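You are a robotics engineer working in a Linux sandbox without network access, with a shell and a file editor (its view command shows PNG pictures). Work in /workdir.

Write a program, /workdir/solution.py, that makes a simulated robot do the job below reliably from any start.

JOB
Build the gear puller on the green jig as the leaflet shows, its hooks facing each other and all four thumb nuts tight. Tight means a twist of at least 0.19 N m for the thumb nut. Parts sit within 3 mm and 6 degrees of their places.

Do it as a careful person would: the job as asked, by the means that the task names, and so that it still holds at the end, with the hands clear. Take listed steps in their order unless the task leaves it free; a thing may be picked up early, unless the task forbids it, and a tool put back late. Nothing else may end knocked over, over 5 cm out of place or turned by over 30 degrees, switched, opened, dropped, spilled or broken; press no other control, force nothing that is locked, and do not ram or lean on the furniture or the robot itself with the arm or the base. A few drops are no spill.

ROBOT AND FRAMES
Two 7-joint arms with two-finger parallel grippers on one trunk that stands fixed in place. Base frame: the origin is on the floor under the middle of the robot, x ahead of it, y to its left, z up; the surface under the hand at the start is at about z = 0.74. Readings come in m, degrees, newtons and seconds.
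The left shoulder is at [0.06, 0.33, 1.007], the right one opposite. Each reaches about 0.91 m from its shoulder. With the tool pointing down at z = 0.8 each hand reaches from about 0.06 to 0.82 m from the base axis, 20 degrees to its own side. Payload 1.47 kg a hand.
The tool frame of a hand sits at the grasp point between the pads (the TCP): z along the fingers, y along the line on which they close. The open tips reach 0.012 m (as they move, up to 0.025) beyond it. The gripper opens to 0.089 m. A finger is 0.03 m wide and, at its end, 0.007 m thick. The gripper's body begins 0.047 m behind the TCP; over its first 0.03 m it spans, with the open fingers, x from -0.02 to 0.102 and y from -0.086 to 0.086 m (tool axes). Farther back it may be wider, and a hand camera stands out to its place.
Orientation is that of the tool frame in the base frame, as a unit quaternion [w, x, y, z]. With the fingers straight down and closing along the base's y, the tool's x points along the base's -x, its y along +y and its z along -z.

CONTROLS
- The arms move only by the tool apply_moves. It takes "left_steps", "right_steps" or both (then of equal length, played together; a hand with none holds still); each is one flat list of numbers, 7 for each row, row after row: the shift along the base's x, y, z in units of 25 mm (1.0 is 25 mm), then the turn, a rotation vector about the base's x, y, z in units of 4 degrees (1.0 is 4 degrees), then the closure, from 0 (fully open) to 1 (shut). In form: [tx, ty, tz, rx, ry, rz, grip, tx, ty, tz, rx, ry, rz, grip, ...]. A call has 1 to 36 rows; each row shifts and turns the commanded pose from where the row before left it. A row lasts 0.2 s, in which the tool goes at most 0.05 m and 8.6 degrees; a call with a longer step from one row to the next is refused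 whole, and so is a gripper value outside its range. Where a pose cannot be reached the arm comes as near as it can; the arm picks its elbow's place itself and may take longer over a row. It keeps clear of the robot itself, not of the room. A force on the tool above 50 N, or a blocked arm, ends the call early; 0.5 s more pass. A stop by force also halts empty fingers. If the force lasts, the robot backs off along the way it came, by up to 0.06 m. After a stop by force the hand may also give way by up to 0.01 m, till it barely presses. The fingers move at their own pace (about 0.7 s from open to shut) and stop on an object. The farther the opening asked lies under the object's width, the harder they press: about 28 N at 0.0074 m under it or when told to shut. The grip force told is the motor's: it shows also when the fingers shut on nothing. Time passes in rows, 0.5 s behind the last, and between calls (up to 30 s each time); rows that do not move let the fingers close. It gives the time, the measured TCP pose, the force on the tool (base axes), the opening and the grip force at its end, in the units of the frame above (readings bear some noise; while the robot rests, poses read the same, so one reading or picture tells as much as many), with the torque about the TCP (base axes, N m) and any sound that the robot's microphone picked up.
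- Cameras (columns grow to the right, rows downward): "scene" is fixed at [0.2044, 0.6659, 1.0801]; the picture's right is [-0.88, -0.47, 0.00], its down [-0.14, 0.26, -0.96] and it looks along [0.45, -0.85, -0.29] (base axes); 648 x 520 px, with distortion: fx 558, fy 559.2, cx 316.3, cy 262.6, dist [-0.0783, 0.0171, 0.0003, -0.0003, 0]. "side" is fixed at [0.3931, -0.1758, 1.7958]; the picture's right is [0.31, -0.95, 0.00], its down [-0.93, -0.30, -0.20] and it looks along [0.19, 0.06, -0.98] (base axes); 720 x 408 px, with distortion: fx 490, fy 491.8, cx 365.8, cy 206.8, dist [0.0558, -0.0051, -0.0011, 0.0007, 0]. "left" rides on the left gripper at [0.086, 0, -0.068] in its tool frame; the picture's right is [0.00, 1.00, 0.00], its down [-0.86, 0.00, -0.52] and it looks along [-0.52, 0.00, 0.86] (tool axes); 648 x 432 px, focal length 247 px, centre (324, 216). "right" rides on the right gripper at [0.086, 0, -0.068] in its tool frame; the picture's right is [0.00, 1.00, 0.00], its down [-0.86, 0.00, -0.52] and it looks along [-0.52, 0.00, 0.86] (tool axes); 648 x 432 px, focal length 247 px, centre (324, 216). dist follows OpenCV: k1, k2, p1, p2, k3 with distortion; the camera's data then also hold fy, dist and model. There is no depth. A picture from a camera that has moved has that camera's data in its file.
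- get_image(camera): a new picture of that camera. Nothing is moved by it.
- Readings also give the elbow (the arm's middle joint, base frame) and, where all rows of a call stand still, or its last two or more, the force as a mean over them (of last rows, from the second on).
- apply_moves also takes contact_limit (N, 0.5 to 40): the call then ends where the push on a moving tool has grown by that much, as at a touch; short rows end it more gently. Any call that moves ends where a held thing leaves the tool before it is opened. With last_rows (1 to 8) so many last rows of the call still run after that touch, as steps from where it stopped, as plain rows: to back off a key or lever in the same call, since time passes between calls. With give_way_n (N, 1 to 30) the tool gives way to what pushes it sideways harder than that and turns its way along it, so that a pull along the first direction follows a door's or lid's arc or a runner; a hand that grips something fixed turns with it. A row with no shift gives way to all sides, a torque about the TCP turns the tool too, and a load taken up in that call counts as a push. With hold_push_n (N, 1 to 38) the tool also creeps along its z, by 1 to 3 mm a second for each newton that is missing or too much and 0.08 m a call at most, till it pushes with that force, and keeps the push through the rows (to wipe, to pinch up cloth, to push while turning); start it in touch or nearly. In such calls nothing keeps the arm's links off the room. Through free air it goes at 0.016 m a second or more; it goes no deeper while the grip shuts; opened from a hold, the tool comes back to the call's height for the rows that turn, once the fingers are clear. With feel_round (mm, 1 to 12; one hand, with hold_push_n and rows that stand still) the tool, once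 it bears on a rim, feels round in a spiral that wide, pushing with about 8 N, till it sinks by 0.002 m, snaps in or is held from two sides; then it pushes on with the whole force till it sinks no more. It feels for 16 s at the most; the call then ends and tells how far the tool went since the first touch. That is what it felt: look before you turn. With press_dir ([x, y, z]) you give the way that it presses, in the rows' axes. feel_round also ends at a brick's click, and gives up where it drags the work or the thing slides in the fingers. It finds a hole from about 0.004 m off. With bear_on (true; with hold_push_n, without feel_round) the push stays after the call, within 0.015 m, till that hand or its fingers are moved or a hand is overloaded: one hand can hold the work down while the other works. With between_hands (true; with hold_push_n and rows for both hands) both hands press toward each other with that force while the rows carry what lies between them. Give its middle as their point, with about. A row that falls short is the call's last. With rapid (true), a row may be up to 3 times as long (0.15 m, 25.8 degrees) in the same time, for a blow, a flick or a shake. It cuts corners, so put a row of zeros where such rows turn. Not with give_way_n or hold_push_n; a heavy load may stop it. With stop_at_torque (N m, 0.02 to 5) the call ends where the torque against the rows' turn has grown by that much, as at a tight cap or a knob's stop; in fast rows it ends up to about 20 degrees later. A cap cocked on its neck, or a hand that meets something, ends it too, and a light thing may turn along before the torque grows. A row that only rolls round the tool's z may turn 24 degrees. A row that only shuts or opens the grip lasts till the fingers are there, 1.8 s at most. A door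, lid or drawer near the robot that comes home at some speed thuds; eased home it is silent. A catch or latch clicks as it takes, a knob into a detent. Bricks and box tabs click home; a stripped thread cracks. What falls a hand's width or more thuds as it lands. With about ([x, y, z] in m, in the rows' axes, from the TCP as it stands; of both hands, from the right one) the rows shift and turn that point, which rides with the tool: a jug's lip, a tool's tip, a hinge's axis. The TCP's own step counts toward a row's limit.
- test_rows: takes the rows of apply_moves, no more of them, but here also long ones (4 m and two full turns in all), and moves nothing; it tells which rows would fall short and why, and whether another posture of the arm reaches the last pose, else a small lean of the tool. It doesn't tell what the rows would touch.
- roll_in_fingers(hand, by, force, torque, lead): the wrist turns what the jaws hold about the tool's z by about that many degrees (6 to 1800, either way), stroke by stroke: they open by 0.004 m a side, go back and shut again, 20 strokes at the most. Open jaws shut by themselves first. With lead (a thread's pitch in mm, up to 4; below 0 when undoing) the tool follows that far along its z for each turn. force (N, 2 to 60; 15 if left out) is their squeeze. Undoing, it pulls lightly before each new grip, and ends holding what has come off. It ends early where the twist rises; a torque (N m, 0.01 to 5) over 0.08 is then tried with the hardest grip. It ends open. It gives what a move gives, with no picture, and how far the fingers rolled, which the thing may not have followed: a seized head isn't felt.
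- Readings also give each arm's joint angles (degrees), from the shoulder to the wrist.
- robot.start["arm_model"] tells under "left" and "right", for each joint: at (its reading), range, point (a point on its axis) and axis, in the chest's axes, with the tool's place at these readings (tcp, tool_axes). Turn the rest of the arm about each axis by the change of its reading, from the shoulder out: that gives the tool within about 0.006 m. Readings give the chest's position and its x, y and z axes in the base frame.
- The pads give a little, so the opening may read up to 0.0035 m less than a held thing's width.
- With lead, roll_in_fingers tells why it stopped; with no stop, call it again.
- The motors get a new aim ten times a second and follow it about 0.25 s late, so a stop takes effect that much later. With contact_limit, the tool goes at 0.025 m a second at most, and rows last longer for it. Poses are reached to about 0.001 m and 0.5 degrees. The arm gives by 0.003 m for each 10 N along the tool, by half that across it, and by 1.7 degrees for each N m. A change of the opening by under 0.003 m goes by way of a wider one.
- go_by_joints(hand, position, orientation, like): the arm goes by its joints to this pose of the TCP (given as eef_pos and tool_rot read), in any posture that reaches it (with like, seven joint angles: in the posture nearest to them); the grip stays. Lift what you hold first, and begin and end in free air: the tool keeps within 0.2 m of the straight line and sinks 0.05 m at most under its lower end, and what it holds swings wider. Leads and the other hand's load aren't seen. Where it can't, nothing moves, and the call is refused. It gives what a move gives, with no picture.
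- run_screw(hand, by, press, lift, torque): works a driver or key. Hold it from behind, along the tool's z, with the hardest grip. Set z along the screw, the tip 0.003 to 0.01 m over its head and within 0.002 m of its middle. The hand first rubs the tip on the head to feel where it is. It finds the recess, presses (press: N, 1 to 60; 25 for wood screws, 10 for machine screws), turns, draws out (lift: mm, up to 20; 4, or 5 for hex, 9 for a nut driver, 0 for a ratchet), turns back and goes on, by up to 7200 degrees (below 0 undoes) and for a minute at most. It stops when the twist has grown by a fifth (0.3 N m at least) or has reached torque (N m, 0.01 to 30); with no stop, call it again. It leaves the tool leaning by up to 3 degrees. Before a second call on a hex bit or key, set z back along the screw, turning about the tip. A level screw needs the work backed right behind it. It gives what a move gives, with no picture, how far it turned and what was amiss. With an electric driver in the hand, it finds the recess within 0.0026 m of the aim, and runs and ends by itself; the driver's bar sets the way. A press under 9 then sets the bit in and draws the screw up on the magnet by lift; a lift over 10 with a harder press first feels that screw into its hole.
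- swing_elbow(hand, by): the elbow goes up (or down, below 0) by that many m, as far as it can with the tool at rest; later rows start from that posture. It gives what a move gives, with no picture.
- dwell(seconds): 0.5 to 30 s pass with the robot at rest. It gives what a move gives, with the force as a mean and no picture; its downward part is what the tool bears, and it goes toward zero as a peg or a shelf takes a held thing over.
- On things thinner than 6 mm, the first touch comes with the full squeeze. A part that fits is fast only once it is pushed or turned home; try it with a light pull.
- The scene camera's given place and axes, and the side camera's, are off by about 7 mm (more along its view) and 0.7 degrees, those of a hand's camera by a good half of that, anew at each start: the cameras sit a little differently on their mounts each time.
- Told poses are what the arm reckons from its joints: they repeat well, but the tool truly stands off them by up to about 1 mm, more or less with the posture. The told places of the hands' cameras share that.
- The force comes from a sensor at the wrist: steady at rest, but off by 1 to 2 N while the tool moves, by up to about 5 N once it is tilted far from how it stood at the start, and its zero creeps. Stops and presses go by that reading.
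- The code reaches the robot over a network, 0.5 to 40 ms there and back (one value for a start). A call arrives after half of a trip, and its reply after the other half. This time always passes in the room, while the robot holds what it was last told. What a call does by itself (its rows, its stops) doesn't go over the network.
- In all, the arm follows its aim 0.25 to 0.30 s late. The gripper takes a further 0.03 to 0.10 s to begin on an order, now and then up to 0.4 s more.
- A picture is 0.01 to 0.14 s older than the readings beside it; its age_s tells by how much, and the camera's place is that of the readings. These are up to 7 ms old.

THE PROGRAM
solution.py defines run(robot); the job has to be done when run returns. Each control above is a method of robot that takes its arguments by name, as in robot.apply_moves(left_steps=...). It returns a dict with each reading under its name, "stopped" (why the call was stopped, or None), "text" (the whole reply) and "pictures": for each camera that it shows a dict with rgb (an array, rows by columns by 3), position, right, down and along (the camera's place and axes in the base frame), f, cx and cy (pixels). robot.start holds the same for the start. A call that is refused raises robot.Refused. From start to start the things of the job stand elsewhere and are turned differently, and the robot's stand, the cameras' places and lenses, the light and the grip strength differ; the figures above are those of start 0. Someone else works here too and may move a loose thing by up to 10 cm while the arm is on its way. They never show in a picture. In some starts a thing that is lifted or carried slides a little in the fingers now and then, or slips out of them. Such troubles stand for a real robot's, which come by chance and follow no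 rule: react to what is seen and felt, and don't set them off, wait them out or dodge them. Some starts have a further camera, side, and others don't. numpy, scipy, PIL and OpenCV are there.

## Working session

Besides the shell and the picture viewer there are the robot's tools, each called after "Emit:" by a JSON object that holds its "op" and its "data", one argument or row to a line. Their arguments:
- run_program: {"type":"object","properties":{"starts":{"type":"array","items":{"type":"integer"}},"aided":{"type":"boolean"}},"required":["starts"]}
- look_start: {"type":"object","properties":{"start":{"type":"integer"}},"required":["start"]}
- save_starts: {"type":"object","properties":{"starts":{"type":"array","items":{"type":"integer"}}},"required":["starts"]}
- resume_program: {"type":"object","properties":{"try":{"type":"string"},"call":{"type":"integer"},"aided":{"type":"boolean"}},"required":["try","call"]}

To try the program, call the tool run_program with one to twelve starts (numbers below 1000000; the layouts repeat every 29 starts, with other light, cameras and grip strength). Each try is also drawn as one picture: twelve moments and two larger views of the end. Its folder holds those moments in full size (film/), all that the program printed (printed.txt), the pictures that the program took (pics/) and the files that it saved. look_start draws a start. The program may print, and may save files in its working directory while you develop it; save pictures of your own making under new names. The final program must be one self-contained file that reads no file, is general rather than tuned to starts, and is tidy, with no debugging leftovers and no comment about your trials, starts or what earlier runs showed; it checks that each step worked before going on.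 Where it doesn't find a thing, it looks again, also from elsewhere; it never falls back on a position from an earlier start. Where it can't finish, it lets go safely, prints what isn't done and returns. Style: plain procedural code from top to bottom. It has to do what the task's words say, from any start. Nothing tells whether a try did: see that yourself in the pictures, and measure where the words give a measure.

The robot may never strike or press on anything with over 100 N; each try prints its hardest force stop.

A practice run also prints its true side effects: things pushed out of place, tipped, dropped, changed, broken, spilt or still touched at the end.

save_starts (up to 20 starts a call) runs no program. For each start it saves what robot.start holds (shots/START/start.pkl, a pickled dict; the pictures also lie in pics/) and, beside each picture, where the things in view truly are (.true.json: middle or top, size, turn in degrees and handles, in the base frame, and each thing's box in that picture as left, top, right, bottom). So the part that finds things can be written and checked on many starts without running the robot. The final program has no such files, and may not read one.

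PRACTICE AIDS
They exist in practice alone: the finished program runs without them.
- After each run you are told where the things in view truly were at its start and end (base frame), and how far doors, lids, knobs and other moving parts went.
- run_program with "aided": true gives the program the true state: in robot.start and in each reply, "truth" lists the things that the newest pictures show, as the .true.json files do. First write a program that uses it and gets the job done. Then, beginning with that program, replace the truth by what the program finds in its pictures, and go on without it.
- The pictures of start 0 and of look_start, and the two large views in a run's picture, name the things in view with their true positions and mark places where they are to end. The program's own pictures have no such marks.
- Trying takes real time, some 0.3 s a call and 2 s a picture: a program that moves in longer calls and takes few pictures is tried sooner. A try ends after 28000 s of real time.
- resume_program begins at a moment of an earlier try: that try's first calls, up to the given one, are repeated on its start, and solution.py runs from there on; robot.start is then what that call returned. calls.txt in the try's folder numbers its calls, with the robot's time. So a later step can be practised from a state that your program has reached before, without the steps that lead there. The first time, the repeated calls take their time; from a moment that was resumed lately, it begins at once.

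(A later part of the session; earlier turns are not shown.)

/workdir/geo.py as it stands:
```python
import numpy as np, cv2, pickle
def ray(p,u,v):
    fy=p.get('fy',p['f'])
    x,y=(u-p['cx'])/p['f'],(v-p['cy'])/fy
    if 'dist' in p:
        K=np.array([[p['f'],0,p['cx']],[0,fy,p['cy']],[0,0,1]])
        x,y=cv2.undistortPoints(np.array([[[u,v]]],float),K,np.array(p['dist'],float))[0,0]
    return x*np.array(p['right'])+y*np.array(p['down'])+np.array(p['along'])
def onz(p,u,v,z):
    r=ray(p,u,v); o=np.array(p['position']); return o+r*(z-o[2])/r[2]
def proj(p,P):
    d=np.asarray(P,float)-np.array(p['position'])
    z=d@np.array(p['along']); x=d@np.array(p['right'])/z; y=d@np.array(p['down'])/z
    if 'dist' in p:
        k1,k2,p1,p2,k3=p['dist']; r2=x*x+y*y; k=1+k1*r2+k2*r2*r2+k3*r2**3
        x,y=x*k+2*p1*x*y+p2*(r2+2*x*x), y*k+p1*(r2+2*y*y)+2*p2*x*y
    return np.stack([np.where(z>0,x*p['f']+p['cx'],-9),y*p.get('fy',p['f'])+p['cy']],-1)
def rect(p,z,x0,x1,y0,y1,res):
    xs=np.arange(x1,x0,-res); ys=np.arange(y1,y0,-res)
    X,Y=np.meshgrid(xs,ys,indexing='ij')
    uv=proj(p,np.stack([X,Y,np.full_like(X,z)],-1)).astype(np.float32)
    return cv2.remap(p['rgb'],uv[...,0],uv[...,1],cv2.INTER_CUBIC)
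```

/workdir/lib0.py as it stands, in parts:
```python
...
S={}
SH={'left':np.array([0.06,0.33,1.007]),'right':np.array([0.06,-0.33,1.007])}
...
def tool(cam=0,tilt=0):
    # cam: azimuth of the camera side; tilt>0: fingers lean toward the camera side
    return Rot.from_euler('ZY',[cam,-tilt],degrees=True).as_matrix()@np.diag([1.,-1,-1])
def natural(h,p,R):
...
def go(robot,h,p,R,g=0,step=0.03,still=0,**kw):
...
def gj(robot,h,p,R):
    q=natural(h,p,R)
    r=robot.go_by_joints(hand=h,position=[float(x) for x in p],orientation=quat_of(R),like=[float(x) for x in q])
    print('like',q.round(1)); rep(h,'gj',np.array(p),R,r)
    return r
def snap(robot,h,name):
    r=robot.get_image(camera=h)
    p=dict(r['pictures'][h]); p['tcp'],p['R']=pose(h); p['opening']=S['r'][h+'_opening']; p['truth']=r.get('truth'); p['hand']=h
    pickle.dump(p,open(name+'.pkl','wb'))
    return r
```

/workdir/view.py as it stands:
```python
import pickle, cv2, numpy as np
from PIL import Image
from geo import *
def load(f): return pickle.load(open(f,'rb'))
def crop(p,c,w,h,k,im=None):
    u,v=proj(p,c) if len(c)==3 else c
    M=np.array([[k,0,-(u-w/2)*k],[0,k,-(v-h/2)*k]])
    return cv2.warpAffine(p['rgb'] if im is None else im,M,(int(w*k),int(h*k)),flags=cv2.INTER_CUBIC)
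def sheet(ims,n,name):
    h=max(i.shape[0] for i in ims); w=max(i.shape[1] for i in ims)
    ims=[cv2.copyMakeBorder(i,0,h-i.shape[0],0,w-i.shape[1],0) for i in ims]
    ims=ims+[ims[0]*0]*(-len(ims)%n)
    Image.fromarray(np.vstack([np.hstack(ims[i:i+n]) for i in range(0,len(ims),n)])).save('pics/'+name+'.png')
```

View /workdir/pics/m.png

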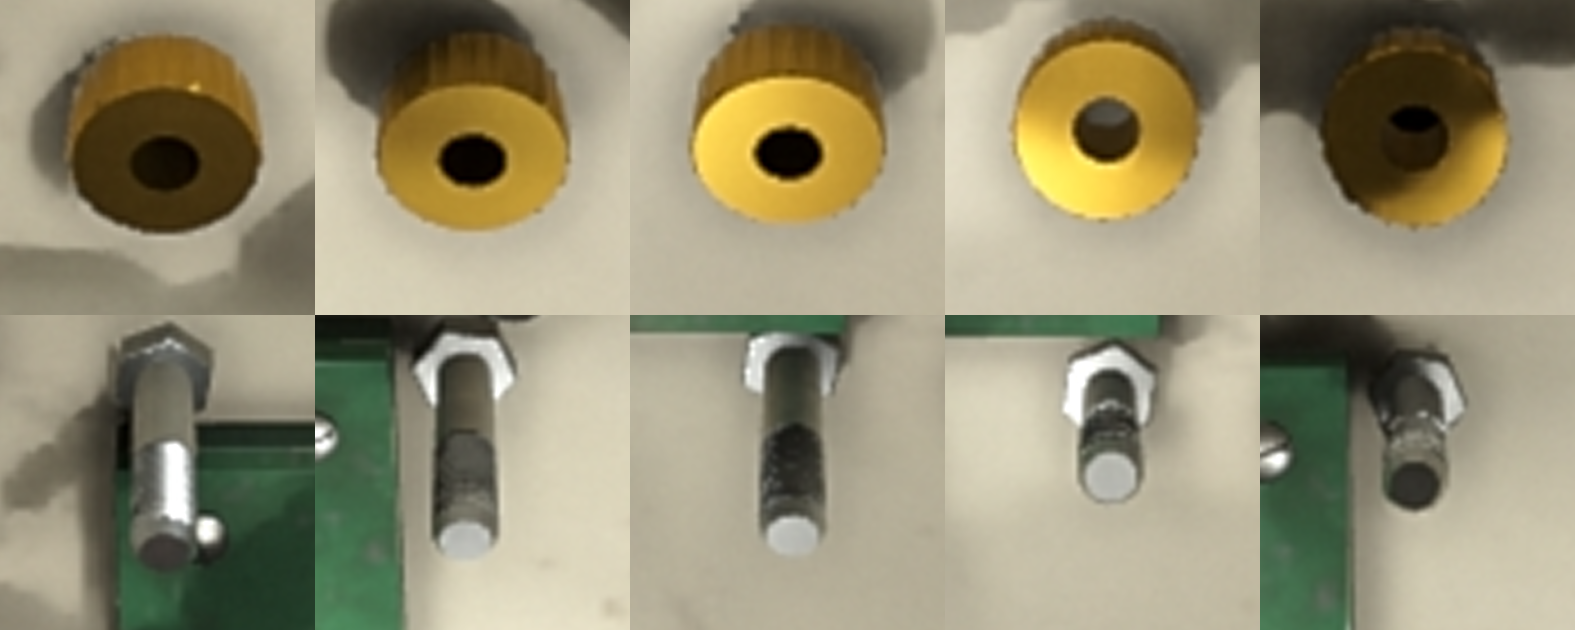

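View /workdir/pics/m1.png

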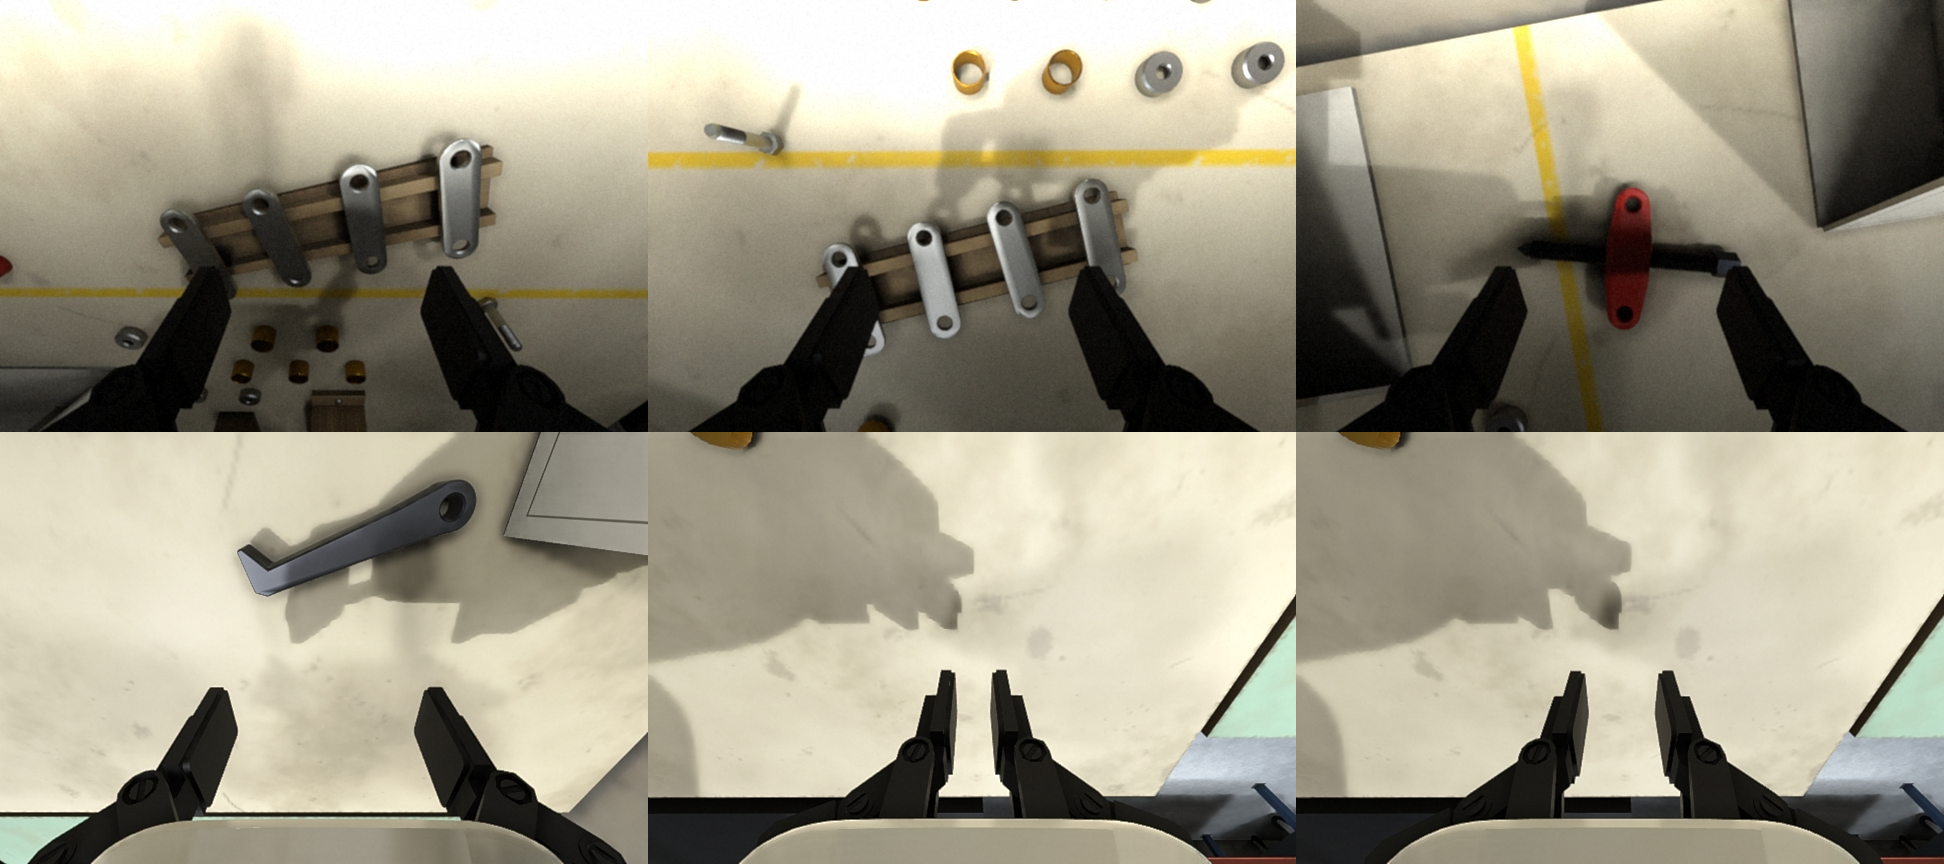

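```bash
cd /workdir
cat lib0.py > solution.py; cat >> solution.py <<'E'
import cv2
def proj(p,P):
    d=np.asarray(P,float)-np.array(p['position'])
    z=d@np.array(p['along']); x=d@np.array(p['right'])/z; y=d@np.array(p['down'])/z
    return np.stack([np.where(z>0,x*p['f']+p['cx'],-9),y*p['f']+p['cy']],-1)
def run(robot):
    S['r']=robot.start
    park={'left':[0.36,0.52,1.05],'right':[0.36,-0.52,1.05]}
    def dopark(h): gj(robot,h,park[h],tool(30 if h=='left' else -30,0))
    dopark('left'); dopark('right')
    xs=np.arange(0.4,0.8,0.003); ys=np.arange(-0.3,0.25,0.003)
    X,Y=np.meshgrid(xs,ys,indexing='ij'); G=np.zeros(X.shape)
    for h,sg in (('right',-1),('left',1)):
        i=0
        for x,y in ((0.42,0.33),(0.58,0.33),(0.74,0.33),(0.74,0.11),(0.58,0.11),(0.42,0.11)):
            R=tool(0,22); p=np.array([x,sg*y,1.0])-R@[0.086,0,-0.068]
            if i==0: gj(robot,h,p,R)
            else: go(robot,h,p,R,step=0.045)
            pic=snap(robot,h,'sv_%s%d'%(h,i))['pictures'][h]; i+=1
            uv=proj(pic,np.stack([X,Y,X*0+0.752],-1)).astype(np.float32)
            im=cv2.remap(pic['rgb'],uv[...,0],uv[...,1],cv2.INTER_LINEAR).astype(float)
            G+=(im[...,1]>1.35*im[...,0]+5)&(im[...,1]>1.1*im[...,2])
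        dopark(h)
    B=cv2.blur((G>0).astype(np.float32),(55,55)); k=np.unravel_index(B.argmax(),B.shape); J=np.array([X[k],Y[k],0.85]); print('jig',J)
    for h in ('right','left'):
        d=(J-SH[h])[:2]; L=np.linalg.norm(d); p=J.copy(); p[:2]=SH[h][:2]+d*min(1,0.70/L)
        az=np.degrees(np.arctan2(d[1],d[0]))
        gj(robot,h,p+[0,0,0.06],tool(az-135,0))
        for i,c in enumerate((-135,-45,45,135)):
            go(robot,h,p,tool(az+c,0)); snap(robot,h,'jg_%s%d'%(h,i))
        go(robot,h,p-[0,0,0.02],tool(az+90,20)); snap(robot,h,'jg_%s4'%h)
        go(robot,h,p+[0,0,0.08],tool(az,0))
        dopark(h)
E
```

```text
(no output)
```

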